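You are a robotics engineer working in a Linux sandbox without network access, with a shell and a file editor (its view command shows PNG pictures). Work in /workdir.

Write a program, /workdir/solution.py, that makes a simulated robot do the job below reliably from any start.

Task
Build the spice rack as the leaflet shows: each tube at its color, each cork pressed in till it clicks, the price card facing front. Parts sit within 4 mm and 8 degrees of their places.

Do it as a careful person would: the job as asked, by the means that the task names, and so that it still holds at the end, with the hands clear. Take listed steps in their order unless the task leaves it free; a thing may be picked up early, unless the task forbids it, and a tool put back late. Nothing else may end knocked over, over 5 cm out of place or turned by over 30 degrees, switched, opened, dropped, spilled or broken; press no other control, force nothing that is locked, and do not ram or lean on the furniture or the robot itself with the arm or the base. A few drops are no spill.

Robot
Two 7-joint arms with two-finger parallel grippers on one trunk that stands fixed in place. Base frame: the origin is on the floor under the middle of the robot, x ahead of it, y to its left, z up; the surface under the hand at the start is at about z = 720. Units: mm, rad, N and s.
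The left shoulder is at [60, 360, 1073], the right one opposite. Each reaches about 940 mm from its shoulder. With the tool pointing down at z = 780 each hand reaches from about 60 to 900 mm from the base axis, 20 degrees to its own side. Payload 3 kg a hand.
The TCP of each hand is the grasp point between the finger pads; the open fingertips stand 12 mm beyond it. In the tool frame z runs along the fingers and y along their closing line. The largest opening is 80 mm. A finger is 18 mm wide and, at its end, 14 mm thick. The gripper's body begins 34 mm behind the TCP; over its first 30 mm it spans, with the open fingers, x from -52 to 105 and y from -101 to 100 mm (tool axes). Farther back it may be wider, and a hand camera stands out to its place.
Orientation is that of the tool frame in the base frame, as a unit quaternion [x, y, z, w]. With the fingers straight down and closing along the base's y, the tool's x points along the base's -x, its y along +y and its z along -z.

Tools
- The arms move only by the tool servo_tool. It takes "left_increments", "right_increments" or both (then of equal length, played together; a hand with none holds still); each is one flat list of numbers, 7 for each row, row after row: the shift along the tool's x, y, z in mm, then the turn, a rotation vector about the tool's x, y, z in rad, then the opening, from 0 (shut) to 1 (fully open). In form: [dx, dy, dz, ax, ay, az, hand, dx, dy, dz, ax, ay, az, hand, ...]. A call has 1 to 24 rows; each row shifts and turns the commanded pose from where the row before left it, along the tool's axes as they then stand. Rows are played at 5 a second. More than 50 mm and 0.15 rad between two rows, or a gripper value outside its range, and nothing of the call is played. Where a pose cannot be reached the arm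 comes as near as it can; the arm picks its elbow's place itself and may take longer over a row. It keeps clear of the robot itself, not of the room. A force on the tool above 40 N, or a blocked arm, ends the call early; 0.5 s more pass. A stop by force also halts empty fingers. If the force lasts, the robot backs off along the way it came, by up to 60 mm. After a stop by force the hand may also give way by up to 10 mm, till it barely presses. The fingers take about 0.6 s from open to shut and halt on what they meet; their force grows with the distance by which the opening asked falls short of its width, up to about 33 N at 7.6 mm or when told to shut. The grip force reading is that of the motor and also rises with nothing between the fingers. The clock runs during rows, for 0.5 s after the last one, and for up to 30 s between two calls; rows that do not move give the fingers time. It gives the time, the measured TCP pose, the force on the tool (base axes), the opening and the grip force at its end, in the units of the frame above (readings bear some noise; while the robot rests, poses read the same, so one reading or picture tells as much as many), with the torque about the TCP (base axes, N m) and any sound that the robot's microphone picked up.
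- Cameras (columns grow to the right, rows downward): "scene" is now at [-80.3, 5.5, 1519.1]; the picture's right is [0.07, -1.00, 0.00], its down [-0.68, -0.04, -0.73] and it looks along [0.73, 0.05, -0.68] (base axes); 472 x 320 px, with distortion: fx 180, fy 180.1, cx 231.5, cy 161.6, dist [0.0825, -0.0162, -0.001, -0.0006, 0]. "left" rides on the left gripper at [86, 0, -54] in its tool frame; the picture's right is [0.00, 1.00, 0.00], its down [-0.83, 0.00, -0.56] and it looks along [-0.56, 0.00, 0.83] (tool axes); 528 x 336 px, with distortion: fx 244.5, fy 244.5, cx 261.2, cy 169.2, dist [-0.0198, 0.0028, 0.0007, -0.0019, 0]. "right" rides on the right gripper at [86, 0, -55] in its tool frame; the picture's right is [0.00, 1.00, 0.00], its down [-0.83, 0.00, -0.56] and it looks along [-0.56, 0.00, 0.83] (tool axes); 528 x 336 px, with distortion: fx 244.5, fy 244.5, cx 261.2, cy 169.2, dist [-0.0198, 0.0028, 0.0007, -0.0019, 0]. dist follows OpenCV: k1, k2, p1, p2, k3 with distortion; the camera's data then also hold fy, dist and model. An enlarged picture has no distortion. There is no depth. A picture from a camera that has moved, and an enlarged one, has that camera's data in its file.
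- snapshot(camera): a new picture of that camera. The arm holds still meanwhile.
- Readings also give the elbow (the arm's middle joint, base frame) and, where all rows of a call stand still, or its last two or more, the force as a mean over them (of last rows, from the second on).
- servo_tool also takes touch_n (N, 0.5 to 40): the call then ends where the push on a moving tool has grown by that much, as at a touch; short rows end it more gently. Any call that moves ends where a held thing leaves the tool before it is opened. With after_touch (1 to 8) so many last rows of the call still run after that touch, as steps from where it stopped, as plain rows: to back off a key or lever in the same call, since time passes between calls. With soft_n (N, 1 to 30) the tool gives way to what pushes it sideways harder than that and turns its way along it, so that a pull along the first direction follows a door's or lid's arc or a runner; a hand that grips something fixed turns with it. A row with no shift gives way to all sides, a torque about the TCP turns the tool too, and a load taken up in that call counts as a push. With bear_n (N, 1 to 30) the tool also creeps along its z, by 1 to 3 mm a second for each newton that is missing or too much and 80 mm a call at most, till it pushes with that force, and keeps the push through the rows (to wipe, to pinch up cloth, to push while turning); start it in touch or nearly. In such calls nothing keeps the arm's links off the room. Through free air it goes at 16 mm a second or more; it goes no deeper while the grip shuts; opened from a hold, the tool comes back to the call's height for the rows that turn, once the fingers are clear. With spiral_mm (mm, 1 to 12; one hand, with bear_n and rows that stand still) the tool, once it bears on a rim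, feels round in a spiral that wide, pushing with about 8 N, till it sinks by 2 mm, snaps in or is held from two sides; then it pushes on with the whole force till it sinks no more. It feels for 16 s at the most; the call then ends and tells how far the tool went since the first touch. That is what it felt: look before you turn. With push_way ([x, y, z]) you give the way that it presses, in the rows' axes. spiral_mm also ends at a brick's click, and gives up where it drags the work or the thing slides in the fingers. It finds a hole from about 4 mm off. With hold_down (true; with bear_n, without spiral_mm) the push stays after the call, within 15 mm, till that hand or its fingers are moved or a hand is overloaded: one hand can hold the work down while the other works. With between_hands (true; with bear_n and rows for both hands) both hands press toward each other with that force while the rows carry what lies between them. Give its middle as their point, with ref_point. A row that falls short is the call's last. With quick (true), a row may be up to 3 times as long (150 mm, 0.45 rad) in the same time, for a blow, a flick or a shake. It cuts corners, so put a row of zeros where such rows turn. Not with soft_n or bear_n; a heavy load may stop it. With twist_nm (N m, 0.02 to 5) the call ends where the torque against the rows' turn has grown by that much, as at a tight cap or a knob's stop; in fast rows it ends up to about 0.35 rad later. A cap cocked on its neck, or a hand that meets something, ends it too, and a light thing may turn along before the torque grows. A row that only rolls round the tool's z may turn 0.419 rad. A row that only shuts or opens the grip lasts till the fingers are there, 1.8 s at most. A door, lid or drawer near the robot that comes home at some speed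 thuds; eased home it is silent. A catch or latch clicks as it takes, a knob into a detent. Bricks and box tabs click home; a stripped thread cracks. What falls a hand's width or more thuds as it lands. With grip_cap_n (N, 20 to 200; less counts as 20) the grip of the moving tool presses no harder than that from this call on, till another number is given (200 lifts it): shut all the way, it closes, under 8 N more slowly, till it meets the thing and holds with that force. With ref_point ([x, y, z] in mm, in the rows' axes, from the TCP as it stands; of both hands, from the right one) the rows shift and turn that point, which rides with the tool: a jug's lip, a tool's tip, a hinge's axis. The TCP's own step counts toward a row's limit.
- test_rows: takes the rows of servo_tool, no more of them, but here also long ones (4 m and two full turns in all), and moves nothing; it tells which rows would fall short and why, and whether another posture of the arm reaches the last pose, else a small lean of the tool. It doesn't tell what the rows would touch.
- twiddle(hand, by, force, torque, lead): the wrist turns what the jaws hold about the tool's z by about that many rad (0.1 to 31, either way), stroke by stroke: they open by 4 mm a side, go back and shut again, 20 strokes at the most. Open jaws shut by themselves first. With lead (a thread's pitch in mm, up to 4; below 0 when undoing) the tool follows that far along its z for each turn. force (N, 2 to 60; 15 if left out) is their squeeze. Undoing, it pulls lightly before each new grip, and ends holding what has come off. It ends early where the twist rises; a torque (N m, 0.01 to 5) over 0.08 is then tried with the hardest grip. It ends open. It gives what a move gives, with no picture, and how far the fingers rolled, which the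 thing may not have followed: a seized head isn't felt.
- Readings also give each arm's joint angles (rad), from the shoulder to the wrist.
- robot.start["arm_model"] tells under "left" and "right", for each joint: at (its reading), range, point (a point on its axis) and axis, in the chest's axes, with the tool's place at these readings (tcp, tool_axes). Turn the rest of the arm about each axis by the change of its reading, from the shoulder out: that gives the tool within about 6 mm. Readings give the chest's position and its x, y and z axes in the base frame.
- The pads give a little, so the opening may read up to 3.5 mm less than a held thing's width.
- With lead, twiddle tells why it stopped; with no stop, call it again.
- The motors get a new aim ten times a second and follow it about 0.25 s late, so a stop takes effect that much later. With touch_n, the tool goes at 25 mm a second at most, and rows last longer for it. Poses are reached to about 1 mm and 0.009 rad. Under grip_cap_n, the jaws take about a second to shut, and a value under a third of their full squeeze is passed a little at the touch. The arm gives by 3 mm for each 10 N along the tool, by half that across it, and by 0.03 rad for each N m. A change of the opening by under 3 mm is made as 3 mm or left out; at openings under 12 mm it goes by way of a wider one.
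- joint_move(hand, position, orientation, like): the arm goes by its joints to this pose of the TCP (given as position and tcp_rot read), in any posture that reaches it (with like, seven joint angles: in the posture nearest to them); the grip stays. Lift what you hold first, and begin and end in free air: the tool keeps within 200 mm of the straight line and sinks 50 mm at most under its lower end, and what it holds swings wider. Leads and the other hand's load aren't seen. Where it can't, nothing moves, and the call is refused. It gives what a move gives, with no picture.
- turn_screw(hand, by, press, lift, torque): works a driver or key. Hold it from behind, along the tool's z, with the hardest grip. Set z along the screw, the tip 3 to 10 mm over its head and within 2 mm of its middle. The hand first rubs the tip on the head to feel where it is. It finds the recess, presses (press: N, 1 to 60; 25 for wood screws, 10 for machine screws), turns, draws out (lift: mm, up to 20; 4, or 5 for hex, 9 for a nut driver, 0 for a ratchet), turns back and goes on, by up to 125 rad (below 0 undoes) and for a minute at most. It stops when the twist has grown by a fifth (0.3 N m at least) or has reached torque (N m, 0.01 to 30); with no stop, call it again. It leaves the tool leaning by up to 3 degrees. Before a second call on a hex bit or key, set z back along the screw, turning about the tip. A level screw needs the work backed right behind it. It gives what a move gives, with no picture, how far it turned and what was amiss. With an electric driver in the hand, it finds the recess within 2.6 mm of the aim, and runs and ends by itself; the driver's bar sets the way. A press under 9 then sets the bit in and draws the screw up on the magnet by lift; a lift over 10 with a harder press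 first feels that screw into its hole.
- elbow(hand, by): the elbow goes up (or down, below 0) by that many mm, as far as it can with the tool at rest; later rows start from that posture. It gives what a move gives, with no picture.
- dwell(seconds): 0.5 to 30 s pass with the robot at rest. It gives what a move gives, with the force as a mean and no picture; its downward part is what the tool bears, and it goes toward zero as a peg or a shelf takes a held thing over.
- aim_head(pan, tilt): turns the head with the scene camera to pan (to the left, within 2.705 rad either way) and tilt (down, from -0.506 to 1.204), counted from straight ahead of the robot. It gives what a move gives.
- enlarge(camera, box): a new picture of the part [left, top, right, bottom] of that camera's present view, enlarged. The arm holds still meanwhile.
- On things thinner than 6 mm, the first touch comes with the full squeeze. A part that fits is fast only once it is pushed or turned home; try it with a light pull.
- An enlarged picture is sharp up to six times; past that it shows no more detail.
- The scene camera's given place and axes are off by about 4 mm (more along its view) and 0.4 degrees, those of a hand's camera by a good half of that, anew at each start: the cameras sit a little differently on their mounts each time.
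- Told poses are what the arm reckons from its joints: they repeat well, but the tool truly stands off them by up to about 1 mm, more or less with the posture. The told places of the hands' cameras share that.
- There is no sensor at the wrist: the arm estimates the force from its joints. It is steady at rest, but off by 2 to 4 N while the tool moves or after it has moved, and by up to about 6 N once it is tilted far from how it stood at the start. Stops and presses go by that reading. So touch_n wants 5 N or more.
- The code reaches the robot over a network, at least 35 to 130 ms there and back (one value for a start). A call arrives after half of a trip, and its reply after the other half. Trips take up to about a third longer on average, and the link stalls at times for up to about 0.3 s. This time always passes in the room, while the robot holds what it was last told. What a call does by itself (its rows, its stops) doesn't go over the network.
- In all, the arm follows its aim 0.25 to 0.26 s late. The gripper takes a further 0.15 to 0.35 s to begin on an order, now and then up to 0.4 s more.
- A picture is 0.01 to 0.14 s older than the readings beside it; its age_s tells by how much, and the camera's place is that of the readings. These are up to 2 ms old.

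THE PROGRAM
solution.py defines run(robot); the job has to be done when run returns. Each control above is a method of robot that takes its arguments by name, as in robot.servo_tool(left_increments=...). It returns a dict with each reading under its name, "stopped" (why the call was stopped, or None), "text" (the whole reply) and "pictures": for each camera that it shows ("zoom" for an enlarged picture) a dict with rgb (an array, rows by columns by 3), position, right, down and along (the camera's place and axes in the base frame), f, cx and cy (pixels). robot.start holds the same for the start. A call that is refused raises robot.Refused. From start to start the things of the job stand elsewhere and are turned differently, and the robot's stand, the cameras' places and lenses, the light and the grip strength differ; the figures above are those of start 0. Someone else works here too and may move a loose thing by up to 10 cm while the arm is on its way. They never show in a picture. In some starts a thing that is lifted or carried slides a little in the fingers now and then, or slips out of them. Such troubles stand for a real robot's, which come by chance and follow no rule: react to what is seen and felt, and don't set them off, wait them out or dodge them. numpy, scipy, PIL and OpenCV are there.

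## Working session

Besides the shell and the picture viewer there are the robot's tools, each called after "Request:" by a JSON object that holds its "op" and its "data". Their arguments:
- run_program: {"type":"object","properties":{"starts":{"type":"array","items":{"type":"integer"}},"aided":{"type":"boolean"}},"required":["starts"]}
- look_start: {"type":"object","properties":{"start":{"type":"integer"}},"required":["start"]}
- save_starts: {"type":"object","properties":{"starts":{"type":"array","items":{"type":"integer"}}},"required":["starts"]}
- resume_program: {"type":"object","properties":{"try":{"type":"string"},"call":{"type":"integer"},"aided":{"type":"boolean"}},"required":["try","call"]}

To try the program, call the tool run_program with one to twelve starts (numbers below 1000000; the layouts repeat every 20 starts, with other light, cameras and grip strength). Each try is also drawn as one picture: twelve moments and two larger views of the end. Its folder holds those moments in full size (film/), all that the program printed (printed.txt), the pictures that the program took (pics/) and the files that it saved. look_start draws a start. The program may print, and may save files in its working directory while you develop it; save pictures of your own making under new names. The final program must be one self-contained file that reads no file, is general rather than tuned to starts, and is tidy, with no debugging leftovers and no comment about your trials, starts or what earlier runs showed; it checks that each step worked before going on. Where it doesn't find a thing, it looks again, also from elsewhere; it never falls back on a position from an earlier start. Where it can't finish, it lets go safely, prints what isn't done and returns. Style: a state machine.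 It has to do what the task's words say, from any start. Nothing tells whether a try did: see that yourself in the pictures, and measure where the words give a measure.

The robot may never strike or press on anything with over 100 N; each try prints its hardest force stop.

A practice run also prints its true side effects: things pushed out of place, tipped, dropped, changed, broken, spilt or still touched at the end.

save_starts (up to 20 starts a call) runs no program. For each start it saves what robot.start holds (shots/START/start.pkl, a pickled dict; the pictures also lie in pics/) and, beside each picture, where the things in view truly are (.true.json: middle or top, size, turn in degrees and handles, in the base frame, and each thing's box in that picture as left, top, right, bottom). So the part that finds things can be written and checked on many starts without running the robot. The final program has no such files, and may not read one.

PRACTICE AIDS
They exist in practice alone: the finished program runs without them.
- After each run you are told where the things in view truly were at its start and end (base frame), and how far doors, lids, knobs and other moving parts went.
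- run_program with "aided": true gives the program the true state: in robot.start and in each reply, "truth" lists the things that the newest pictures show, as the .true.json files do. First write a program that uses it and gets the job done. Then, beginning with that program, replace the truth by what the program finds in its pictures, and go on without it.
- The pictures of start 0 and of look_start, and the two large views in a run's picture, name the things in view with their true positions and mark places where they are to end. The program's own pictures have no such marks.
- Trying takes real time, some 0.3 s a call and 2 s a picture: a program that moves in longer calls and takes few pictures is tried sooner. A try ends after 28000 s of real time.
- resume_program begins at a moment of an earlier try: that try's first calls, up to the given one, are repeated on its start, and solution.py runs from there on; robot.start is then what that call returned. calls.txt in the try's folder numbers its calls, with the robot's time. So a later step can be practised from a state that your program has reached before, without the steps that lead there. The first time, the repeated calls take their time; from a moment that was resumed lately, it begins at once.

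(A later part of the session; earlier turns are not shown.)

```bash
cd /workdir; cat src/b_vis.py
```

```text
# ---------------------------------------------------------------- seeing

SEEN = 0.3    # the least score of an outline that is really there


@dataclass
class Camera:
    """What has been learnt of one hand's camera: its mounting error and the board's colour in it."""
    correction: np.ndarray
    board: np.ndarray = None


class View:
    """One undistorted picture, with the things that may hide a part in it."""
    DIRECTIONS = 8

    def __init__(self, picture, camera, blockers=()):
        axes = np.array([picture[key] for key in ("right", "down", "along")], float).T
        self.told = frame(picture["position"], Rotation.from_matrix(axes).as_matrix())
        self.camera, self.blockers = camera, list(blockers)
        self.focal, self.centre = picture["f"], np.array([picture["cx"], picture["cy"]], float)
        rgb = np.asarray(picture["rgb"], np.float32)[..., :3]
        self.size = np.array(rgb.shape[1::-1])
        self.tone = 100 * np.log(cv2.GaussianBlur(rgb, (0, 0), 0.8) + 20)
        red, green, blue = cv2.split(np.log(cv2.GaussianBlur(rgb, (0, 0), 1.0) + 6))
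        self.colours = np.dstack([red - green, blue - green, (red + green + blue) / 3])
        self.cache = {}

    @property
    def pose(self):
        return self.told @ self.camera.correction

    def project(self, points):
        local = place(inv(self.pose), points)
        return self.centre + self.focal * local[..., :2] / np.maximum(local[..., 2:], 1.0)

    def pixel_size(self, point):
        return max(place(inv(self.pose), point)[2], 30.0) / self.focal

    def on_plane(self, pixels, height):
        rays = np.column_stack([(pixels - self.centre) / self.focal, np.ones(len(pixels))]) @ self.pose[:3, :3].T
        return spot(self.pose) + rays * (height - spot(self.pose)[2]) / np.minimum(rays[:, 2:], -0.05)

    def sees(self, points, others=()):
        pixels = self.project(points)
        seen = ((pixels > 3) & (pixels < self.size - 4)).all(axis=1)
        for shape, pose in [*self.blockers, *others]:
            back = inv(pose)
            seen[seen] = ~shape.hides(place(back, points[seen]), place(back, spot(self.pose)))
        return seen

    def sample(self, image, pixels, *layer):
        column, row = np.moveaxis(np.clip(np.rint(pixels), 0, self.size - 1).astype(np.intp), -1, 0)
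        return image[(row, column, *layer)]

    def board_pixels(self):
        red, blue = self.colours[..., 0], self.colours[..., 1]
        return (red < -0.17) & (blue > -0.38) & (blue < 0.05) & (self.colours[..., 2] > 3.5)

    def colour_at(self, points):
        return np.median(self.sample(self.colours, self.project(points)), axis=0) - self.camera.board

    def likeness(self, colour):
        """Per pixel, 0 to 1: how like the colour it is; with no colour, how unlike the board."""
        if colour not in self.cache:
            hue = np.array(colour or (0, 0))[:2]
            distance = norm(self.colours[..., :2] - self.camera.board[:2] - hue, axis=2)
            like = 1 / (1 + (distance / max(0.15, 0.3 * norm(hue - WHITE[:2]))) ** 4)
            self.cache[colour] = (like if colour else 1 - like).astype(np.float32)
        return self.cache[colour]

    def edge_maps(self, tolerance):
        """Per pixel and direction, 0 to 1: the strength of an edge within so many pixels."""
        tolerance = int(np.clip(round(tolerance), 0, 10))
        if tolerance not in self.cache:
            blur = 0.5 + 0.2 * tolerance
            tone = cv2.GaussianBlur(self.tone, (0, 0), blur)
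            dx, dy = (cv2.Sobel(tone, cv2.CV_32F, *order) * (1 + blur) / 12 for order in ((1, 0), (0, 1)))
            angles = np.arange(self.DIRECTIONS) * np.pi / self.DIRECTIONS
            slopes = np.dstack([norm(dx * np.cos(a) + dy * np.sin(a), axis=2) for a in angles])
            excess = np.maximum(slopes - 2 * np.roll(slopes, self.DIRECTIONS // 2, axis=2) - 1, 0)
            strength = (excess / (excess + 5)).astype(np.float32)
            disc = cv2.getStructuringElement(cv2.MORPH_ELLIPSE, (2 * tolerance + 1,) * 2)
            self.cache[tolerance] = cv2.GaussianBlur(cv2.dilate(strength, disc), (0, 0), blur)
        return self.cache[tolerance]

    def outline(self, shape, pose, floor=-np.inf, others=()):
        rows = shape.outline(place(inv(pose), spot(self.pose)))
        points = place(pose, rows[:, :3])
        return rows[self.sees(points, others) & (points[:, 2] > floor)]

    def trace(self, outline, pose):
        """The outline in the picture: its pixels, their normals, and which way is out (1, -1 or 0)."""
        pixels = self.project(place(pose, outline[:, :3]))
        along = unit(self.project(place(pose, outline[:, :3] + 0.1 * outline[:, 3:6])) - pixels)
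        normals = along[:, ::-1] * (1, -1)
        outward = self.project(place(pose, outline[:, :3] + outline[:, 6:])) - pixels
        return pixels, normals, np.sign(np.round((outward * normals).sum(axis=1), 6))

    def agreement(self, outline, colour, pose, shifts, tolerance):
        """For each shift of the pose, the outline's summed support by edges and colour."""
        _, normals, outward = self.trace(outline, pose)
        pixels = self.project(place(pose, outline[:, :3]) + shifts[:, None])
        scale = self.pixel_size(spot(pose))
        layer = np.rint(np.arctan2(normals[:, 1], normals[:, 0]) * self.DIRECTIONS / np.pi).astype(int)
        edges = self.sample(self.edge_maps(tolerance / scale), pixels, layer % self.DIRECTIONS)
        rim = outward != 0
        across = (normals * outward[:, None])[rim] * max((tolerance + 0.8) / scale, 2)
        like = self.likeness(colour)
        contrast = self.sample(like, pixels[:, rim] - across) - self.sample(like, pixels[:, rim] + across)
        return edges.sum(axis=1) + 0.5 * contrast.sum(axis=1)

    def edges(self, outline, pose, reach):
        """Outline points with an edge within reach, and for each the plane from the lens through it."""
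        pixels, normals, _ = self.trace(outline, pose)
        span = max(reach / self.pixel_size(spot(pose)), 1.5)
        offsets = np.arange(-np.ceil(span) - 1.5, np.ceil(span) + 1.6, 0.5)
        probes = pixels[:, None] + offsets[:, None] * normals[:, None]
        along = normals[:, None, ::-1] * (1, -1)
        profile = np.stack([np.mean([map_coordinates(self.tone[..., channel], (probes + k * along).T[::-1],
                                                     order=1, mode="nearest").T for k in (-1.5, 0, 1.5)], axis=0)
                            for channel in range(3)], axis=-1)
        slope, offsets = norm(profile[:, 2:] - profile[:, :-2], axis=2), offsets[1:-1]
        before, here, after = slope[:, :-2], slope[:, 1:-1], slope[:, 2:]
        peaks = here * (here >= before) * (here > after) / (1 + (offsets[1:-1] / span) ** 2)
        best = np.arange(len(pixels)), peaks.argmax(axis=1)
        bend = np.minimum(before[best] - 2 * here[best] + after[best], -1e-6)
        offset = offsets[1:-1][best[1]] + 0.25 * np.clip((before[best] - after[best]) / bend, -2, 2)
        found = peaks[best] > 2.5
        pixels = pixels + offset[:, None] * normals
        planes = np.column_stack([normals, -((pixels - self.centre) * normals).sum(axis=1) / self.focal])
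        return outline[found, :3], unit(planes[found])

    def misfit(self, pose, points, planes, scale=0.3):
        """The distances of the points from their planes, those beyond the scale counted lightly."""
        scale = max(scale, 0.5 * self.pixel_size(spot(pose)))
        distance = (place(inv(self.pose) @ pose, points) * planes).sum(axis=1) / scale
        return 0.4 * np.sign(distance) * np.sqrt(np.log1p(distance ** 2))


@dataclass
class Fit:
    pose: np.ndarray
    score: float


class Matcher:
    """Fits a shape of one colour to some views; the floor and the other shapes may hide some of it."""

    def __init__(self, shape, colour, views, floor=-np.inf, others=()):
        self.shape, self.colour, self.views = shape, colour, views
        self.floor, self.others = floor, others

    def outlines(self, pose):
        pairs = [(view, view.outline(self.shape, pose, self.floor, self.others)) for view in self.views]
        return [(view, outline) for view, outline in pairs if len(outline) > 8]

    def scores(self, outlines, pose, shifts, tolerance):
        total = sum(view.agreement(outline, self.colour, pose, shifts, tolerance) for view, outline in outlines)
        return total / (20 + sum(len(outline) for _, outline in outlines)) * np.ones(len(shifts))

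    def score(self, pose):
        return self.scores(self.outlines(pose), pose, np.zeros((1, 3)), 0.4)[0]

    def share(self, pose):
        """How much of what the views show of the shape's core has its colour."""
        core = place(pose, self.shape.core)
        likeness = np.concatenate([view.sample(view.likeness(self.colour), view.project(core[view.sees(core, self.others)]))
                                   for view in self.views])
        return likeness.mean() if len(likeness) else 0.0

    def confirms(self, fit):
        return fit.score > SEEN and self.share(fit.pose) > 0.2

    def guesses(self, pose, basis, spans, count, grid=2.0):
        """The best few poses of a grid that spans so far along and about the basis' axes."""
        lever = self.shape.radius + norm(spot(pose) - spot(basis))
        steps = [grid] * 3 + [np.degrees(1.3 * grid / lever)] * 3
        ranges = [step * np.arange(-(span // step), span // step + 1) for span, step in zip(spans, steps)]
        shifts = np.array(list(itertools.product(*ranges[:3]))) @ basis[:3, :3].T
        outlines = [(view, rows[::1 + len(rows) // 160]) for view, rows in self.outlines(pose)]
        poses = [moved(pose, (0, 0, 0, *spin), basis) for spin in itertools.product(*ranges[3:])]
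        scores = np.array([self.scores(outlines, turned, shifts, grid / 2) for turned in poses])
        corners = np.array([self.shape.low, self.shape.high])
        best = []
        for index in np.argsort(-scores, axis=None)[:300]:
            guess = frame(shifts[index % len(shifts)]) @ poses[index // len(shifts)]
            if all(abs(place(guess, corners) - place(other, corners)).max() > 1.6 * grid for other in best):
                best.append(guess)
            if len(best) == count:
                break
        return best

    def refine(self, start, basis, slack):
        """Draws the outline onto the edges; slack is how far it may well move along and about each axis."""
        pose, step, slack = start, np.zeros(6), np.array(slack, float)
        for reach in (2.0, 1.2, 0.8):
            seen = [(view, view.edges(outline, pose, reach)) for view, outline in self.outlines(pose)]

            def errors(values):
                trial = moved(start, values * slack, basis)
                return np.concatenate([view.misfit(trial, *edges) for view, edges in seen] + [values])

            step = least_squares(errors, step, method="lm", xtol=1e-3, ftol=1e-3).x
            pose = moved(start, step * slack, basis)
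        return Fit(pose, self.score(pose))

    def fit(self, pose, spans, slack, basis=None, count=3, grid=2.0):
        basis = frame(spot(pose)) if basis is None else basis
        fits = [self.refine(guess, basis, slack) for guess in self.guesses(pose, basis, spans, count, grid)]
        return max(fits, key=lambda fit: fit.score)

    def seeds(self, points, rests, count):
        """The likeliest poses among the shape's rests set at these points, by colour and top edges."""
        middle = np.mean(place(rests[0], self.shape.core), axis=0)
        looks = [(view, view.sees(points + middle, self.others)) for view in self.views]
        witnesses = sum(seen.astype(float) for _, seen in looks) + 0.05
        found = []
        for rest in rests:
            core, share = place(rest, self.shape.core), np.zeros(len(points))
            for view, seen in looks:
                share[seen] += view.sample(view.likeness(self.colour), view.project(points[seen, None] + core)).mean(axis=1)
            likely, merit = share > 0.6 * witnesses, np.zeros(len(points))
            top = self.shape.outline(place(inv(rest), 2000 * Z))
            for view, seen in looks:
                if (likely & seen).any():
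                    origin = points[likely & seen].mean(axis=0)
                    merit[likely & seen] += view.agreement(top, self.colour, frame(origin) @ rest,
                                                           points[likely & seen] - origin, 2.5) / len(top)
            found += [(merit[i] / (witnesses[i] + 0.2), frame(points[i]) @ rest) for i in np.flatnonzero(likely)]
        seeds = []
        for _, seed in sorted(found, key=lambda pair: -pair[0]):
            if len(seeds) < count and all(norm(spot(seed) - spot(other)) > 11 for other in seeds):
                seeds.append(seed)
        return seeds


def calibrate(views, base):
    """Solves for the base's pose and the cameras' mounting errors from views of the base."""
    sightings = []
    for view in views:
        fit = Matcher(BASE, WOOD, [view]).fit(base, (10, 10, 0, 0, 0, 1), (5, 5, 3, 0.5, 0.5, 1), count=1)
        if fit.score > SEEN:
            sightings.append((view, view.edges(view.outline(BASE, fit.pose), fit.pose, 0.8)))
    cameras = list({id(view.camera): view.camera for view, _ in sightings}.values())

    def apply(values):
        for camera, error in zip(cameras, values[6:].reshape(-1, 6)):
            camera.correction = frame(2.0 * error[:3]) @ turn(0.25 * error[3:])
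        return moved(base, values[:6] * (10, 10, 10, 0.05, 0.05, 2), frame(spot(base)))

    def errors(values):
        pose = apply(values)
        return np.concatenate([view.misfit(pose, *edges, 0.8) for view, edges in sightings] + [values])

    return apply(least_squares(errors, np.zeros(6 + 6 * len(cameras)), method="lm").x), len(sightings)


def name_colours(colours, names):
    """Gives each of the colours a different one of the spices' names."""
    colours, known = np.reshape(colours, (-1, 3)), np.array([SPICES[name] for name in names])
    differences = colours[:, None] - known
    if len(colours) > 4:
        differences[..., 2] -= np.median(colours[:, 2]) - np.median(known[:, 2])
    _, order = linear_sum_assignment(norm(differences * (1, 1, 0.5), axis=2))
    return [names[index] for index in order]
```

```bash
cd /workdir; cat src/c_arm.py; cat src/harness.py
```

```text
# ---------------------------------------------------------------- moving

class Trouble(Exception):
    """A move was refused, stopped or fell short."""


class Link:
    """The robot's controls and their newest readings."""

    def __init__(self, robot):
        self.robot, self.readings = robot, robot.start

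    def move(self, **arguments):
        try:
            self.readings = self.robot.servo_tool(**arguments)
        except self.robot.Refused as refusal:
            raise Trouble(str(refusal)) from refusal
        return self.readings

    def picture(self, side, box):
        reply = self.robot.enlarge(camera=side, box=box)
        self.readings = {**self.readings, **reply}
        return reply["pictures"]["zoom"]


class Arm:
    ROWS, ROW_TURN, FULL_GAP = 24, 8.0, 80.0
    PAUSE = [[0] * 6] * 2
    WRIST, WRIST_OFFSET, STRETCH = 207.0, 88.0, 719.0

    def __init__(self, link, side):
        self.link, self.side = link, side
        self.sign = 1 if side == "left" else -1
        start = link.readings
        self.shoulder = np.add(start["chest position"], start["arm_model"][side]["point"][0])
        self.camera = Camera(np.eye(4))
        self.lens = View(start["pictures"][side], Camera(np.eye(4)))
        self.mount = inv(self.pose) @ self.lens.told
        self.aim, self.opening = self.pose, self.FULL_GAP
        self.clicked = False

    @property
    def pose(self):
        readings = self.link.readings
        return frame(readings[self.side + "_position"], Rotation.from_quat(readings[self.side + "_tcp_rot"]).as_matrix())

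    @property
    def gap(self):
        return self.link.readings[self.side + "_finger_gap"]

    def bearing_to(self, point):
        return bearing(point - self.shoulder)

    def spare_reach(self, pose):
        """How much farther the arm could stretch at this pose."""
        fingers = pose[:3, 2]
        wrist = spot(pose) - self.WRIST * fingers - self.shoulder
        return self.STRETCH - np.hypot(wrist @ fingers, norm(np.cross(wrist, fingers)) - self.WRIST_OFFSET)

    def coordinates(self, pose):
        """Position, lean from the vertical and twist about it, the twist wound within the wrist's range."""
        lean = unit(np.cross(-Z, pose[:3, 2])) * angle_between(-Z, pose[:3, 2])
        twist = bearing(-(turn(-lean) @ pose)[:3, 0])
        middle = self.bearing_to(spot(pose)) - 55 * self.sign
        return np.array([*spot(pose), *lean, middle + wrapped(twist - middle)])

    def rows_to(self, target, step):
        start, end = self.coordinates(self.aim), self.coordinates(target)
        change = end - start
        count = int(max(norm(change[:3]) / step, (norm(change[3:6]) + abs(change[6])) / self.ROW_TURN)) + 1
        poses = [frame(c[:3]) @ turn(c[3:6]) @ attitude(c[6] + 180, 0) for c in np.linspace(start, end, count + 1)]
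        steps = [inv(before) @ after for before, after in zip(poses, poses[1:])]
        return [[*spot(s), *np.radians(rotation_vector(s))] for s in steps]

    def play(self, rows, **options):
        """Plays rows of increments; tells whether something stopped them."""
        for first in range(0, len(rows), self.ROWS):
            flat = [float(v) for row in rows[first:first + self.ROWS] for v in (*row, self.opening / self.FULL_GAP)]
            reply = self.link.move(**{self.side + "_increments": flat}, **options)
            sounds = [text for text in reply["text"].splitlines() if text.startswith("heard")]
            self.clicked |= any("snap" in sound or "click" in sound for sound in sounds)
            if reply["stopped"]:
                return True
        return False

    def reckon(self, target):
        """Updates the estimate of the commanded pose; tells whether the tool is at the target."""
        error = inv(target) @ self.pose
        arrived = norm(spot(error)) < 3 and norm(rotation_vector(error)) < 2
        self.aim = target @ frame(0.4 * spot(error)) @ turn(0.4 * rotation_vector(error)) if arrived else self.pose
        return arrived

    def go(self, target, step=45.0, exact=True):
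        for _ in range(2):
            stopped = self.play(self.rows_to(target, step) + self.PAUSE)
            arrived = self.reckon(target)
            if stopped:
                raise Trouble(self.link.readings["stopped"])
            if arrived or (not exact and norm(spot(self.pose) - spot(target)) < 20):
                return
        raise Trouble(f"the {self.side} hand does not reach {np.round(spot(target))}")

    def settle(self, target, point):
        """Goes to the target and trims till the point, which rides with the tool, is there as well."""
        self.go(target, 12.0)
        for _ in range(3):
            miss = point - place(self.pose @ inv(target), point)
            if norm(miss[:2]) < 0.35:
                break
            self.aim = frame(miss) @ self.aim
            self.play([[*miss @ self.pose[:3, :3], 0, 0, 0]])

    def feel(self, shift, force, step=3.0):
        """Moves by the shift till the push has grown by the force; tells whether it did."""
        target = frame(shift) @ self.aim
        touched = self.play(self.rows_to(target, step), touch_n=force)
        self.aim = frame(spot(self.pose), target[:3, :3]) if touched else target
        return touched

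    def spiral(self, width, force):
        """Feels round for a hole under the held part and pushes the part down into it."""
        self.play(self.PAUSE, spiral_mm=width, bear_n=force, push_way=(-Z @ self.pose[:3, :3]).tolist())
        self.aim = frame(spot(self.pose), self.aim[:3, :3])

    def grip(self, opening, **options):
        self.opening = opening
        self.play(self.PAUSE, **options)

    def travel(self, target, height):
        """Up to the height, across, and down to the target."""
        here = self.aim
        if norm(spot(target)[:2] - spot(here)[:2]) > 20:
            if spot(here)[2] < height - 5:
                self.go(raised(here, height - spot(here)[2]), exact=False)
            if spot(target)[2] < height - 5:
                self.go(raised(target, height - spot(target)[2]), exact=False)
        self.go(target)

    def box_around(self, point, span):
        """The part of the camera's picture that shows so many mm around the point."""
        self.lens.told = self.pose @ self.mount
        size = self.lens.size
        half = size / 2 * np.clip(span / self.lens.pixel_size(point) / size[1], 1 / 6, 1)
        middle = np.clip(self.lens.project(point), half, size - half)
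        return [int(round(value)) for value in (*middle - half, *middle + half)]




# ======== practice harness (not part of the final program)
import pickle as _pk, time as _tm, traceback as _tb
np.set_printoptions(precision=1, suppress=True, linewidth=220)
_LOG = open("log.txt", "w"); _PICS = []; _G = {}
def _log(*a):
    print(*a, file=_LOG, flush=True)
def _truth(reply):
    t = reply.get("truth")
    if t is not None: _G["truth"] = t if not isinstance(t, dict) else t["things"]
def _near(name, p):
    name = {"end": "rack end"}.get(name, name)
    c = [t for t in _G.get("truth", []) if name in t["name"]]
    if not c: return None
    t = min(c, key=lambda t: norm(np.array(t["centre"]) - p))
    return t
def _tr(name, p):
    t = _near(name, p)
    return "" if t is None else f"true {t['centre']} yaw {t['yaw']} tilt {t['tilt']} err {p - np.array(t['centre'])}"
class _Spy:
    def __init__(s, r): s.r = r; s.start = r.start; s.Refused = r.Refused; s.n = 0
    def __getattr__(s, name):
        def call(**k):
            rep = getattr(s.r, name)(**k); s.n += 1; _truth(rep)
            if name == "servo_tool":
                side = "left" if "left_increments" in k else "right"
                extra = [l[:200] for l in rep["text"].split("\n") if not l.startswith(("left", "right", "stops so far", "chest", "head", "clock", "truth"))]
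                opts = {a: b for a, b in k.items() if "increments" not in a and a != "push_way"}
                if extra or opts:
                    _log(f"    #{s.n} t{rep['clock']:.0f} {side[0]} {opts} {rep[side + '_position']} F{rep[side + '_ft_force']} gap {rep[side + '_finger_gap']} {extra}")
            return rep
        return call
_look = Builder.look
def _look2(self, arm, *a, **k):
    pic = {}
    orig = self.link.picture
    def grab(*b):
        p = orig(*b); pic.update(p); return p
    self.link.picture = grab
    v = _look(self, arm, *a, **k); self.link.picture = orig
    v.index = len(_PICS)
    pic["jpg"] = cv2.imencode(".png", np.asarray(pic.pop("rgb"))[..., ::-1])[1]
    pic.update(side=arm.side, hands=[(e.gap, e.pose) for e in self.arms], truth=_G.get("truth"), state=_G.get("state"))
    _PICS.append(pic)
    return v
Builder.look = _look2
_FITS = []
_fit = Matcher.fit
def _fit2(self, pose, spans, slack, basis=None, **k):
    t = _tm.time(); f = _fit(self, pose, spans, slack, basis, **k)
    shape = [n for n in ("BASE", "RAIL", "END", "TUBE", "CORK", "CARD") if globals()[n] is self.shape][0]
    names = {id(globals()[n]): n for n in ("BASE", "RAIL", "END", "TUBE", "CORK", "CARD")}
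    job = _G["b"].job
    name = job.part.name if job else "none"
    _FITS.append(dict(state=_G.get("state"), shape=shape, name=name, colour=self.colour, views=[v.index for v in self.views], floor=self.floor, others=[(names[id(s)], p) for s, p in self.others],
                      pose=pose, spans=spans, slack=slack, basis=basis, k=k, out=f.pose, score=f.score, truth=_near(name, spot(f.pose))))
    d = inv(pose if basis is None else basis) @ f.pose @ inv(pose) @ (pose if basis is None else basis)
    _log(f"  fit{len(_FITS) - 1} {shape} v{[v.index for v in self.views]} s={f.score:.2f}/{self.share(f.pose):.2f} at {spot(f.pose)} d {spot(d)} {rotation_vector(d)} {_tr(name, spot(f.pose))} {_tm.time() - t:.1f}s")
    return f
Matcher.fit = _fit2
def _wrap(name):
    f = getattr(Builder, name)
    def g(self):
        _G["state"] = name; _G["b"] = self
        j = self.job
        if name in ("locate",): _log(f"== {j.part.name} {j.arm.side} -> {spot(j.seat)} call {self.link.robot.n} t{self.link.readings['clock']:.0f}")
        try: r = f(self)
        except Trouble as e:
            _log("  TROUBLE", name, e, "call", self.link.robot.n); raise
        if name == "survey":
            _log("base", None if self.base is None else (spot(self.base), np.round(rotation_vector(self.base), 2).tolist()), [(np.round(spot(a.camera.correction), 2).tolist(), np.round(rotation_vector(a.camera.correction), 2).tolist()) for a in self.arms])
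            for p in self.parts: _log("  part", p.name, spot(p.pose), rotation_vector(p.pose))
            _log("  places", [(p.name, round(spot(p.pose)[1])) for p in self.places])
        if name in ("insert", "press"): _log(f"  {name} -> {r.name} short {self.short_of_seat():.1f} clicked {j.arm.clicked} {_tr(j.part.name, spot(j.arm.pose @ j.hold))}")
        if name == "align": _log(f"  hold {spot(j.hold)} pitch {angle_between(-Z, j.hold[:3, 2]):.1f} -> {r.name}")
        if name == "verify": _log(f"  verify {'OK' if j.part.at else 'BAD'}")
        if name in ("search", "recover", "inspect"): _log(f"  {name} -> {r and r.name} call {self.link.robot.n}")
        return r
    setattr(Builder, name, g)
for _s in State: _wrap(_s.name.lower())
def run(robot):
    b = Builder(_Spy(robot))
    try: b.run()
    except Exception: print(_tb.format_exc()[-900:]); _log(_tb.format_exc())
    _log("end", b.link.readings["clock"], "calls", b.link.robot.n)
    _pk.dump(dict(pics=_PICS, fits=_FITS, cams={a.side: (a.camera.correction, a.camera.board) for a in b.arms}, base=b.base), open("data.pkl", "wb"))
```

```bash
cd /workdir; sed -n 1,330p src/d_job.py
```

```text
# ---------------------------------------------------------------- the kit

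@dataclass(frozen=True)
class Kind:
    name: str
    shape: Shape
    count: int
    width: float      # between the pads
    room: float       # beside each pad as the fingers come and go
    sunk: float       # how deep it stands in its holder
    symmetry: float   # the least turn about the vertical that leaves it looking the same; 0 if round
    grips: tuple      # heading against the part, pitch, and the grasp point ahead of and above its middle


ENDS = Kind("end", END, 2, 12, 10, 12, 180, ((0, 12, 2, 24), (0, 40, -10, 16)))
RAILS = Kind("rail", RAIL, 1, 52, 10, 0, 180, ((-90, 25, 0, 4), (90, 25, 0, 4)))
TUBES = Kind("tube", TUBE, 8, 22, 5, 26, 0, ((0, 30, -3, 42),))
CORKS = Kind("cork", CORK, 8, 24, 5, 10, 0, ((0, 30, -1.5, 15.5), (0, 36, -2, 15.5), (0, 22, 0, 15.5)))
CARDS = Kind("card", CARD, 1, 60, 8, 16, 360, ((0, 45, -3, 15),))
COLOURS = {"end": WALNUT, "rail": WOOD, "cork": WOOD, "card": WHITE, **SPICES}


@dataclass(eq=False)
class Place:
    """Where a part goes; depth is its way from the mouth to the seat."""
    name: str
    kind: Kind
    pose: np.ndarray
    depth: float
    in_rack: bool = True
    attempts: int = 0


@dataclass(eq=False)
class Part:
    name: str
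    kind: Kind
    pose: np.ndarray = None
    home: Place = None
    at: Place = None
    sunk: float = 0.0


@dataclass
class Transfer:
    part: Part
    goal: Place
    arm: Arm
    hold: np.ndarray    # the part in the tool's frame
    pick: np.ndarray    # the part's pose as it is taken
    seat: np.ndarray    # and as it is to end
    misses: int = 0


class State(Enum):
    SURVEY = auto()
    CHOOSE = auto()
    SEARCH = auto()
    LOCATE = auto()
    GRASP = auto()
    CARRY = auto()
    ALIGN = auto()
    INSERT = auto()
    PRESS = auto()
    RELEASE = auto()
    VERIFY = auto()
    RECOVER = auto()
    INSPECT = auto()
    FINISH = auto()


TABLE_HEIGHT = 720.0
LOOKOUTS = ((540, 220, 1020), (480, 380, 1060), (620, 160, 1060))
VANTAGES = ((0, 300), (0, 320), (-25, 300), (15, 360))
TOUCH = 7.0
LOOK_HEIGHT = 55.0
MOST_MISSES = 3
BETWEEN_TUBES = (55, 45)    # headings at which the fingers pass the next tubes in the row
SEATED = 5.5


# ---------------------------------------------------------------- the job

class Builder:
    def __init__(self, robot):
        self.link = Link(robot)
        self.arms = [Arm(self.link, "left"), Arm(self.link, "right")]
        self.base = self.ground = self.job = None
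        self.parts, self.places = [], []
        self.troubles = self.searches = 0

    def run(self):
        state = State.SURVEY
        while state:
            try:
                state = getattr(self, state.name.lower())()
            except Trouble as trouble:
                print(f"{state.name.lower()}: {trouble}")
                self.troubles += 1
                state = None if state is State.FINISH else State.RECOVER if self.troubles < 10 else State.FINISH
        self.report()

    # ---- looking

    @property
    def board(self):
        return spot(self.base)[2] + BASE.low[2]

    def other(self, arm):
        return self.arms[arm is self.arms[0]]

    def look(self, arm, point=None, span=np.inf):
        point = place(arm.pose, 100 * Z) if point is None else point
        picture = self.link.picture(arm.side, arm.box_around(point, span))
        return View(picture, arm.camera, [(hand_shape(each.gap), each.pose) for each in self.arms])

    def scene(self, without=None):
        """The shapes and poses of the base and of the parts whose places are known."""
        return [(BASE, self.base)] + [(part.kind.shape, part.pose) for part in self.parts
                                      if part is not without and part.pose is not None]

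    def matcher(self, part, views, floor=-np.inf):
        return Matcher(part.kind.shape, COLOURS[part.name], views, floor, self.scene(part)[1:])

    def travel(self, arm, target):
        arm.travel(target, self.board + 165)

    def stand_by(self, arm):
        """Takes the arm to its side, from where its camera overlooks the rack."""
        station = self.base @ frame((-235, 370 * arm.sign, 210)) @ attitude(180 - 55 * arm.sign, -45)
        if norm(spot(arm.pose) - spot(station)) > 5:
            self.travel(arm, station)

    def look_down(self, arm, point, heading, height):
        pose = frame((point[0], point[1], self.board + height)) @ attitude(heading, 30) @ frame(-spot(arm.mount))
        self.travel(arm, pose)
        return self.look(arm, np.array([point[0], point[1], self.board]), 0.95 * height)

    def scan(self, arm):
        """Views from above of the arm's half of the board."""
        low, high = self.ground.min(axis=0), self.ground.max(axis=0)
        middle, half = (low + high) / 2, (high - low) / 2
        swing, height = VANTAGES[self.searches % len(VANTAGES)]
        views = [self.look_down(arm, middle + half * (ahead, aside * arm.sign, 0), (heading + swing) * arm.sign, height)
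                 for ahead, aside, heading in ((-0.3, 0.68, 0), (0.35, 0.68, 0), (0.3, 0.15, -45), (-0.3, 0.15, -20))]
        self.stand_by(arm)
        return views

    def find_board(self, views):
        """Learns the board's colour in each camera; gives a grid of the points on it."""
        corners = []
        for view in views:
            mask = cv2.morphologyEx(view.board_pixels().astype(np.uint8), cv2.MORPH_OPEN, np.ones((5, 5)))
            count, labels, stats, _ = cv2.connectedComponentsWithStats(mask)
            if count < 2 or stats[1:, cv2.CC_STAT_AREA].max() < 0.03 * mask.size:
                return None
            board = labels == 1 + stats[1:, cv2.CC_STAT_AREA].argmax()
            view.camera.board = np.median(view.colours[board], axis=0)
            corners.append(view.on_plane(cv2.convexHull(np.argwhere(board)[:, ::-1])[:, 0], TABLE_HEIGHT + 10))
        low, high = np.vstack(corners).min(axis=0), np.vstack(corners).max(axis=0)
        return np.array([(x, y, 0) for x in np.arange(low[0], high[0], 4) for y in np.arange(low[1], high[1], 4)])

    def find_base(self, views):
        matcher = Matcher(BASE, WOOD, views)
        points = np.vstack([self.ground[::3] + (TABLE_HEIGHT + height) * Z for height in (0, 18, 36)])
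        seeds = matcher.seeds(points, [turn(Z, heading) for heading in range(-40, 41, 4)], 5)
        fits = [matcher.fit(seed, (12, 20, 12, 0, 0, 2), (5, 5, 5, 0, 0, 2), count=1, grid=4) for seed in seeds]
        best = max(fits, key=lambda fit: fit.score, default=None)
        return best.pose if best and best.score > SEEN else None

    def find_standing(self, kind, views):
        """The poses of parts of this kind that stand in their holders, leaving out the known ones."""
        known = self.scene()
        height = self.board - kind.shape.low[2] + (12 if kind is RAILS else 1)
        points = self.ground + height * Z
        for shape, pose in known:
            points = points[~shape.contains(place(inv(pose), points * (1, 1, 0) + spot(pose) * Z), 8)]
        matcher = Matcher(kind.shape, COLOURS.get(kind.name), views, height + kind.shape.low[2] + kind.sunk, known)
        spin = np.degrees(8 / kind.shape.high[:2].max())
        rests = [turn(Z, heading) for heading in np.arange(-90, 90, spin)] if kind.symmetry else [np.eye(4)]
        spans = (8, 8, 0, 0, 0, spin if kind.symmetry else 0)
        guesses = [matcher.guesses(seed, frame(spot(seed)), spans, 1)[0]
                   for seed in matcher.seeds(points, rests, 5 + 4 * kind.count)]
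        slack = (3, 3, 3, 0, 0, 3 if kind.symmetry else 0)
        fits = [matcher.refine(guess, frame(spot(guess)), slack) for guess in guesses]
        poses = []
        for fit in sorted(fits, key=lambda fit: -fit.score):
            if fit.score > SEEN and not any(kind.shape.contains(spot(inv(pose) @ fit.pose), 14) for pose in poses):
                poses.append(fit.pose)
        return poses

    def take_stock(self, views):
        """Looks in the views for the parts whose places aren't known."""
        for kind in (RAILS, ENDS, CARDS, CORKS, TUBES):
            missing = [part for part in self.parts if part.kind is kind and part.pose is None]
            poses = self.find_standing(kind, views)[:len(missing)] if missing else []
            if not poses:
                continue
            if kind is TUBES:
                names = name_colours([self.spice_colour(pose, views) for pose in poses], [p.name for p in missing])
                missing = [next(part for part in missing if part.name == name) for name in names]
            height = np.median([spot(pose)[2] for pose in poses])
            for part, pose in zip(missing, poses):
                part.pose, part.sunk = raised(pose, height - spot(pose)[2]), kind.sunk
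                if kind is CARDS and not self.shows_print(part.pose):
                    part.pose = part.pose @ turn(Z, 180)
                part.at = Place(part.name, kind, part.pose, kind.sunk, in_rack=False)
                part.home = part.home or part.at

    def sight(self, part, goal, views):
        """The part's pose if the views show it in the place, seated or not; else None."""
        kind = part.kind
        lean, spin = 2 * (kind is not CORKS), 2 * bool(kind.symmetry)
        floor = spot(goal.pose)[2] + kind.shape.low[2] + min(goal.depth, 12) * (kind is not RAILS)
        matcher = self.matcher(part, views, floor)
        fit = matcher.fit(raised(goal.pose, 5), (2, 2, 8, 0, 0, 0), (2, 2, 2, lean, lean, spin))
        return fit.pose if matcher.confirms(fit) else None

    def check(self, part, views):
        """Takes the part off the list of the placed ones unless the views show it seated."""
        seat = part.at.pose
        part.pose = self.sight(part, part.at, views)
        if part.pose is None or norm(spot(part.pose) - spot(seat)) > 4 or angle_between(part.pose[:3, 2], Z) > 6:
            part.at = None

    def shows_print(self, pose):
        """Whether the card's side toward the robot is the printed one, which has a dark band at the top."""
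        arm = min(self.arms, key=lambda arm: norm(spot(arm.pose) - spot(pose)))
        view = self.look(arm, spot(pose), 100)
        band, paper = (view.colour_at(place(pose, [(-1.5, y, z) for y in range(-26, 27, 4) for z in heights]))[2]
                       for heights in ((11, 16, 21), (-6, -2, 2)))
        return band < paper - 0.25

    def read_labels(self, views):
        """The colours of the swatches on the base's front, hole by hole."""
        colours = []
        for y in HOLES:
            points = place(self.base, [(BASE.low[0], y + along, z) for along in range(-10, 11, 2) for z in (3.2, 4, 4.8)])
            colours.append(np.mean([view.colour_at(points) for view in views if view.sees(points).all()], axis=0))
        return name_colours(colours, list(SPICES))

    def spice_colour(self, pose, views):
        points = place(pose, TUBE.core)
        nearest = min(views, key=lambda view: (not view.sees(points).all(), norm((spot(view.pose) - spot(pose))[:2])))
        return nearest.colour_at(points)

    def list_places(self, labels):
        """The rack's places in the order of the leaflet's steps."""
        def seat(x, y, z):
            return self.base @ frame((x, y, BASE.high[2] + z))

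        holes = dict(zip(labels, HOLES))
        return ([Place("end", ENDS, seat(ROW, y, 25), 11) for y in END_SLOTS]
                + [Place("rail", RAILS, seat(ROW, 0, 54), 11)]
                + [Place(name, TUBES, seat(ROW, holes[name], 38), 70) for name in SPICES]
                + [Place("cork", CORKS, seat(ROW, y, 90), 10) for y in HOLES]
                + [Place("card", CARDS, seat(CARD_SLOT, 0, 13), 12)])

    # ---- planning

    def open_places(self):
        return [each for each in self.places if all(part.at is not each for part in self.parts)]

    def plan(self, spares, goal):
        """The transfer of one of the parts to the goal, or on its way there, that leaves the most room."""
        for margin in range(6, 0, -1):
            job = self.transfer(spares, goal, margin) or self.relay(spares, goal, margin)
            if job:
                return job
        return None

    def transfer(self, spares, goal, margin):
        """A transfer by an arm and a grip that reach both the part and the goal, or None."""
        for part in spares:
            for arm in sorted(self.arms, key=lambda arm: norm(spot(part.pose) - arm.shoulder)):
                for heading, pitch, ahead, above in part.kind.grips:
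                    hold = inv(turn(Z, heading) @ frame((ahead, 0, above)) @ attitude(0, pitch))
                    pick = self.facing(part.pose, part, arm, hold, margin)
                    seat = None if pick is None else self.facing(goal.pose, part, arm, hold, margin, goal.in_rack)
                    if seat is not None:
                        return Transfer(part, goal, arm, hold, pick, seat)
        return None

    def relay(self, spares, goal, margin):
        """A transfer to an empty holder from which the other arm can take the part on to the goal."""
        taken = [part.at for part in self.parts]
        homes = [part.home for part in self.parts if part.name == goal.name and part.home and part.home not in taken]
        onward = (home for home in homes if self.transfer([Part(goal.name, goal.kind, home.pose)], goal, margin))
        return next(filter(None, (self.transfer(spares, home, margin) for home in onward)), None)

    def within_reach(self, arm, pose, part, margin):
        """Whether the arm gets to the pose with its hand clear of the other parts, both by the margin."""
        return arm.spare_reach(pose) > 2 * margin and not any(
            HAND_BODY.meets(shape, inv(pose) @ other, margin) for shape, other in self.scene(part))

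    def facing(self, pose, part, arm, hold, margin, in_rack=False):
        """The same pose, turned within the part's symmetry so that the arm can hold it there, or None."""
        symmetry = part.kind.symmetry
        spin = arm.bearing_to(spot(pose)) - bearing(pose[:3, 0])
        if symmetry:
            spins = [symmetry * round(spin / symmetry)]
        elif in_rack:
            spins = bearing(self.base[:3, 0]) - bearing(pose[:3, 0]) - arm.sign * np.array(BETWEEN_TUBES)
        else:
            spins = spin + np.array(sorted(range(-30, 31, 3), key=abs))
        poses = (pose @ turn(Z, spin) for spin in spins)
        return next((pose for pose in poses if self.within_reach(arm, pose @ inv(hold), part, margin)), None)

    def clear_height(self, job):
        """How high the part's foot has to be to pass over what stands near its way."""
        way = np.linspace(spot(job.pick), spot(job.seat), 20)[:, :2]
        tops = [spot(pose)[2] + job.part.kind.shape.low[2] + depth
                for pose, depth in ((job.pick, job.part.sunk), (job.seat, job.goal.depth))]
        for part in self.parts:
            if part is not job.part and part.pose is not None:
                near = norm(part.kind.shape.high[:2]) + norm(job.part.kind.shape.high[:2]) + 15
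                if norm(way - spot(part.pose)[:2], axis=1).min() < near:
                    tops.append(spot(part.pose)[2] + part.kind.shape.high[2])
        return max(tops) + 25

    def holding(self):
        return self.job.arm.opening == 0 and abs(self.job.arm.gap - self.job.part.kind.width) < 4

    def short_of_seat(self):
        job = self.job
        return spot(job.arm.pose @ job.hold)[2] - spot(job.seat)[2]

    def let_go(self):
        arm, kind = self.job.arm, self.job.part.kind
        arm.grip(kind.width + 2 * kind.room)
```

```bash
cd /workdir; sed -n 330,700p src/d_job.py
```

```text
        arm.grip(kind.width + 2 * kind.room)
        arm.go(raised(arm.aim, LOOK_HEIGHT), 15)

    # ---- the states

    def survey(self):
        for x, y, z in LOOKOUTS:
            for arm in sorted(self.arms, key=lambda arm: arm.sign * spot(arm.pose)[1]):
                arm.travel(frame((x, arm.sign * y, z)) @ attitude(180, -10), z)
            wide = [self.look(arm) for arm in self.arms]
            self.ground = self.find_board(wide)
            self.base = None if self.ground is None else self.find_base(wide)
            if self.base is not None:
                break
        else:
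            return State.FINISH
        fronts = [self.look(arm, spot(self.base), 250) for arm in self.arms]
        for arm in self.arms:
            self.stand_by(arm)
        sides, tops = [self.look(arm, spot(self.base), 210) for arm in self.arms], []
        for arm in self.arms:
            tops += self.scan(arm)
        self.base, _ = calibrate(fronts + sides + tops, self.base)
        self.places = self.list_places(self.read_labels(fronts))
        self.parts = [Part(each.name, each.kind) for each in self.places]
        self.take_stock(tops)
        return State.CHOOSE

    def choose(self):
        if not self.open_places():
            return State.INSPECT
        goal = self.open_places()[0]
        goal.attempts += 1
        if goal.attempts > 6:
            return State.FINISH
        spares = sorted((part for part in self.parts
                         if part.name == goal.name and part.pose is not None and part.at not in self.places),
                        key=lambda part: abs(spot(inv(goal.pose) @ part.pose)[1]))
        self.job = self.plan(spares, goal)
        return State.LOCATE if self.job else State.SEARCH

    def search(self):
        self.searches += 1
        for arm in self.arms:
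            self.stand_by(arm)
        views = [view for arm in self.arms for view in self.scan(arm)]
        self.take_stock(views)
        goal = self.open_places()[0]
        for part in [part for part in self.parts if part.name == goal.name and part.pose is None][:1]:
            part.pose, part.sunk = self.sight(part, goal, views), goal.depth
        return State.CHOOSE

    def locate(self):
        job = self.job
        part, arm, kind = job.part, job.arm, job.part.kind
        self.stand_by(self.other(arm))
        arm.opening = min(kind.width + 2 * kind.room + 6, arm.FULL_GAP)
        self.travel(arm, raised(job.pick @ inv(job.hold), LOOK_HEIGHT))
        view = self.look(arm, spot(part.pose), 2 * kind.shape.high[:2].max() + 60)
        spin = 3 if kind.symmetry else 0
        matcher = self.matcher(part, [view], spot(part.pose)[2] + kind.shape.low[2] + part.sunk)
        fit = matcher.fit(job.pick, (8, 8, 0, 0, 0, spin), (3, 3, 0.5, 0, 0, spin))
        if not matcher.confirms(fit):
            part.pose = part.at = self.job = None
            return State.SEARCH
        part.pose = job.pick = fit.pose
        if part.at:
            part.at.pose = fit.pose
        return State.GRASP

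    def grasp(self):
        job = self.job
        arm, target = job.arm, job.pick @ inv(job.hold)
        arm.go(raised(target, 30), 20)
        touched = arm.feel(spot(target) - spot(arm.aim), 10, 3)
        if touched and norm(spot(arm.pose) - spot(target)) > 3:
            raise Trouble(f"the fingers met something at the {job.part.name}")
        grasped = arm.pose
        arm.grip(0, grip_cap_n=20 if job.part.kind is CARDS else 200)
        if not self.holding():
            raise Trouble(f"the fingers missed the {job.part.name}")
        job.hold = frame((spot(inv(grasped) @ job.pick) - spot(job.hold)) * (1, 0, 1)) @ job.hold
        job.part.pose = job.part.at = None
        return State.CARRY

    def carry(self):
        job = self.job
        job.arm.go(raised(job.arm.aim, job.part.sunk + 8), 8)
        height = self.clear_height(job) - job.part.kind.shape.low[2] + spot(inv(job.hold))[2]
        job.arm.travel(raised(job.seat, job.goal.depth + 25) @ inv(job.hold), height)
        return State.ALIGN

    def align(self):
        job = self.job
        arm, kind = job.arm, job.part.kind
        if not self.holding():
            raise Trouble(f"the {job.part.name} has left the fingers")
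        expected = arm.pose @ job.hold
        span = 2 * kind.shape.radius + 50
        views = [self.look(arm, spot(expected), span - 2 * kind.shape.high[2]),
                 self.look(self.other(arm), spot(expected), min(span, 230))]
        matcher = self.matcher(job.part, views)
        slid = matcher.fit(expected, (16, 0, 20, 0, 0, 0), (5, 0.5, 5, 0.15, 0, 0.15), arm.pose)
        swung = matcher.fit(expected, (16, 0, 20, 0, 22, 0), (5, 0.5, 5, 0.15, 5, 0.15), arm.pose)
        fit = swung if swung.score > slid.score + 1.8 / kind.shape.radius else slid
        if fit.score > SEEN:
            job.hold = inv(arm.pose) @ fit.pose
        if job.misses < MOST_MISSES and self.within_reach(arm, job.seat @ inv(job.hold), job.part, 0):
            return State.INSERT
        home = self.facing(job.part.home.pose, job.part, arm, job.hold, 0)
        if job.goal is job.part.home or home is None:
            return State.FINISH
        job.pick, job.seat, job.goal, job.misses = job.seat, home, job.part.home, 0
        return State.CARRY

    def insert(self):
        job = self.job
        arm, kind = job.arm, job.part.kind
        above = raised(job.seat, job.goal.depth + 5)
        arm.settle(above @ inv(job.hold), place(above, kind.shape.low * Z))
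        arm.clicked = False
        arm.feel(-Z * (self.short_of_seat() + 4), TOUCH)
        if self.holding() and self.short_of_seat() > SEATED:
            arm.spiral(4, 8)
        if not self.holding():
            raise Trouble(f"the {job.part.name} has left the fingers")
        if self.short_of_seat() < SEATED:
            return State.PRESS if kind is CORKS and job.goal.in_rack else State.RELEASE
        job.misses += 1
        arm.go(raised(arm.aim, job.goal.depth + 20 - self.short_of_seat()), 8)
        return State.ALIGN

    def press(self):
        arm = self.job.arm
        for force in (22, 30):
            if not arm.clicked:
                arm.feel(-40 * Z, force, 2)
        return State.RELEASE

    def release(self):
        job = self.job
        self.let_go()
        job.part.pose, job.part.at, job.part.sunk = job.seat, job.goal, job.goal.depth
        if not job.goal.in_rack:
            job.part.home = job.goal
        return State.VERIFY

    def verify(self):
        job, self.job = self.job, None
        span = min(2 * job.part.kind.shape.radius + 40, 230)
        self.check(job.part, [self.look(arm, spot(job.seat), span) for arm in self.arms])
        if job.part.kind is TUBES and job.part.at in self.places:
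            mouth = place(job.part.pose, TUBE.high * Z)
            cork = min((each for each in self.places if each.kind is CORKS), key=lambda each: norm(spot(each.pose) - mouth))
            cork.pose[:2, 3] = mouth[:2]
        return State.CHOOSE

    def recover(self):
        """Goes on with a part that is still held; else backs off and looks for it again."""
        for arm in self.arms:
            arm.aim = arm.pose
        if self.job and self.holding():
            self.job.misses += 1
            return State.CARRY
        if self.job:
            self.let_go()
            self.job = None
        return State.CHOOSE if self.parts else State.SURVEY

    def inspect(self):
        """A last look at the parts that show on the finished rack."""
        for arm in self.arms:
            self.stand_by(arm)
        views = [self.look(arm, place(self.base, (0, 70 * arm.sign, 60)), 200) for arm in self.arms]
        for part in self.parts:
            if part.kind in (CORKS, CARDS):
                self.check(part, views)
        return State.CHOOSE if self.open_places() else State.FINISH

    def finish(self):
        job = self.job
        if job and self.holding():
            self.travel(job.arm, raised(frame(spot(job.part.home.pose), job.seat[:3, :3]), 60) @ inv(job.hold))
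            job.arm.feel(-80 * Z, TOUCH)
            self.let_go()
        if self.base is not None:
            for arm in self.arms:
                self.stand_by(arm)
        return None

    def report(self):
        missing = [each.name for each in self.open_places()] if self.places else ["everything"]
        print("not done: " + ", ".join(missing) if missing else "the rack is built")


def run(robot):
    Builder(robot).run()
```

```bash
cd /workdir; cat dev/ld.py; cat dev/sm.py; cat dev/lg.sh; cat dev/t9.py; cat dev/sub.py; cat src/build.sh
```

```text
import sys,pickle,time,glob
sys.path.insert(0,'/workdir')
exec(open('/workdir/src/final.py').read())
from mont import mont
np.set_printoptions(precision=2,suppress=True,linewidth=200)
def img(p): return cv2.imdecode(p['jpg'],1)
class Data:
    def __init__(s,run):
        s.dir=glob.glob(f'/workdir/runs/{run}*')[0]; s.d=pickle.load(open(s.dir+'/data.pkl','rb')); s.pics=s.d['pics']; s.fits=s.d['fits']; s.base=s.d['base']
        s.cams={h:Camera(c,b) for h,(c,b) in s.d['cams'].items()}
    def view(s,i):
        p=s.pics[i]; v=View(dict(p,rgb=img(p)[...,::-1]),s.cams[p['side']],[(hand_shape(g),T) for g,T in p['hands']]); v.index=i; v.img=img(p); return v
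    def matcher(s,k):
        f=s.fits[k]; return Matcher(globals()[f['shape']],f['colour'],[s.view(i) for i in f['views']],f['floor'],[(globals()[n],p) for n,p in f['others']])
    def show(s,k,pose=None):
        m=s.matcher(k); ims=[draw(v,m.shape,s.fits[k]['out'] if pose is None else pose,m.floor,m.others) for v in m.views]
        for im in ims: cv2.putText(im,f"{k} {s.fits[k]['state']} {s.fits[k]['score']:.2f}",(3,14),0,.5,(0,255,255),1)
        return ims
def draw(view,shape,pose,floor=-np.inf,others=(),im=None,col=(255,0,255)):
    if im is None: im=view.img.copy()
    o=view.outline(shape,pose,floor,others)
    for u,r in zip(view.project(place(pose,o[:,:3])),o):
        cv2.circle(im,tuple(np.round(u).astype(int).tolist()),1,col if r[6:].any() else (255,255,0),-1)
    return im
# one line per transfer
import sys,re,glob
for run in sys.argv[1:]:
  for d in sorted(glob.glob(f'/workdir/runs/{run}*')):
    out=[]; cur=None
    for l in open(d+'/log.txt'):
        if l.startswith('=='):
            m=re.match(r'== (\w+) (\w)\w+ -> \[\s*([\d.-]+)\s+([\d.-]+).*call (\d+)',l); out.append(f"\n{m[1]}{m[2]} y{float(m[4]):.0f} #{m[5]}:")
        elif l.startswith('  hold'):
            m=re.match(r'  hold \[\s*([\d.-]+)\s+([\d.-]+)\s+([\d.-]+)\s*\] pitch ([\d.]+) -> (\w+)',l); out.append(f"h({float(m[1]):.0f},{float(m[3]):.0f},{float(m[4]):.0f})"+('' if m[5]=='INSERT' else m[5]))
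        elif 'spiral' in l: m=re.search(r'touch: (\[[^\]]*\])',l); out.append('spiral'+(m[1].replace(' ','') if m else '?'))
        elif l.startswith('  insert'): m=re.match(r'  insert -> (\w+) short ([\d.-]+)',l); out.append(f"{'MISS' if m[1]=='ALIGN' else 'in'}{m[2]}")
        elif l.startswith('  press'): out.append('click' if 'clicked True' in l else 'NOCLICK')
        elif l.startswith('  verify BAD'): out.append('BAD')
        elif 'TROUBLE' in l or 'Error' in l or l.startswith(('  search','end')): out.append(l.strip()[:110])
        elif 'thud' in l: out.append('THUD')
    text=' '.join(out)
    if '-a' not in sys.argv: text='\n'.join(x for x in text.split('\n') if re.search('MISS|spiral|NOCL|BAD|TROUB|Error|search|end \d|THUD|CARRY|FINISH',x))
    print(d.split('/')[-1]); print(text)
# usage: lg.sh run  -> compact log
sed -e 's/true //; s/yaw //; s/  */ /g; s/\[ /[/g; s/the force on the tool changed by as much[^"]*/TOUCH/; s/stopped in row//; s/(left hand)//; s/(right hand)//; s/touch_n/tn/; s/; the commanded pose is now the measured one//; s/ tool went since the first touch//' $(ls -d /workdir/runs/$1* | head -1)/log.txt | grep -v -e '^ part' -e '^ places' -e 'BASE' | sed "s,.stops so far[^N]*N.\,* *,," | grep -v "^ #.*\[\]$"
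exec(open('/workdir/dev/ld.py').read())
np.set_printoptions(precision=1)
MOUTH=Shape([Cylinder(-8,0,22,clear=True)],[ring((0,0,0),17.4)],[(0,0,0)])
ims=[]
for run in sys.argv[1:]:
    D=Data(run); print(run,spot(D.base)); last=None
    for k,f in enumerate(D.fits):
        if f['state']!='align' or f['spans'][4]: continue
        m=D.matcher(k); held=(m.shape,f['out']); oth=list(m.others)+[held]
        out=f"{k} {f['shape']} {spot(f['out'])[:2]}"
        T=D.pics[f['views'][0]]['truth']
        if f['shape']=='CORK':
            if spot(f['out'])[0]<800: continue
            tube=min((p for s,p in oth if s is TUBE),key=lambda p:norm(spot(p)[:2]-spot(f['out'])[:2]))
            o2=[(s,p) for s,p in oth if p is not tube]
            st=frame((*place(tube,50*Z)[:2],spot(D.base)[2]+97))
            b=Matcher(MOUTH,None,m.views[:1],floor=spot(st)[2]-.5,others=o2).fit(st,(5,5,0,0,0,0),(3,3,0,0,0,0),grid=1)
            t=min((t for t in T if 'tube' in t['name']),key=lambda t:norm(t['centre']-spot(tube)))
            out+=f" was {spot(st)[:2]} mouth {spot(b.pose)[:2]} s{b.score:.2f} true tube {t['centre'][:2]} {t['tilt']}"
            if len(ims)<12 and k%3==0: ims.append(draw(m.views[0],MOUTH,b.pose,spot(st)[2]-.5,o2)[20:180,180:350])
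        b=Matcher(BASE,WOOD,m.views,others=oth).fit(D.base,(6,6,0,0,0,1),(2,2,0,0,0,.3),count=2)
        t=[t for t in T if 'base' in t['name']]
        out+=f" | base {spot(b.pose)[:2]-spot(D.base)[:2]} {rotation_vector(b.pose@inv(D.base))[2]:.1f} s{b.score:.2f} n{[len(o) for _,o in Matcher(BASE,WOOD,m.views,others=oth).outlines(b.pose)]} {t[0]['centre'][:2] if t else ''}"
        if k<150: print(out)
mont(ims,'/tmp/a.png',6,1.5)
def sub(f,a,b):
    f='/workdir/src/'+f; s=open(f).read(); assert s.count(a)==1,(a,s.count(a)); open(f,'w').write(s.replace(a,b))
def between(f,a,b,new):
    f='/workdir/src/'+f; s=open(f).read(); i=s.index(a); j=s.index(b,i+1); open(f,'w').write(s[:i]+new+s[j:])
cd /workdir/src; cat a_geo.py b_vis.py c_arm.py d_job.py > final.py; cat final.py harness.py $1 > ../solution.py; python3 -m py_compile ../solution.py && wc -l final.py
```

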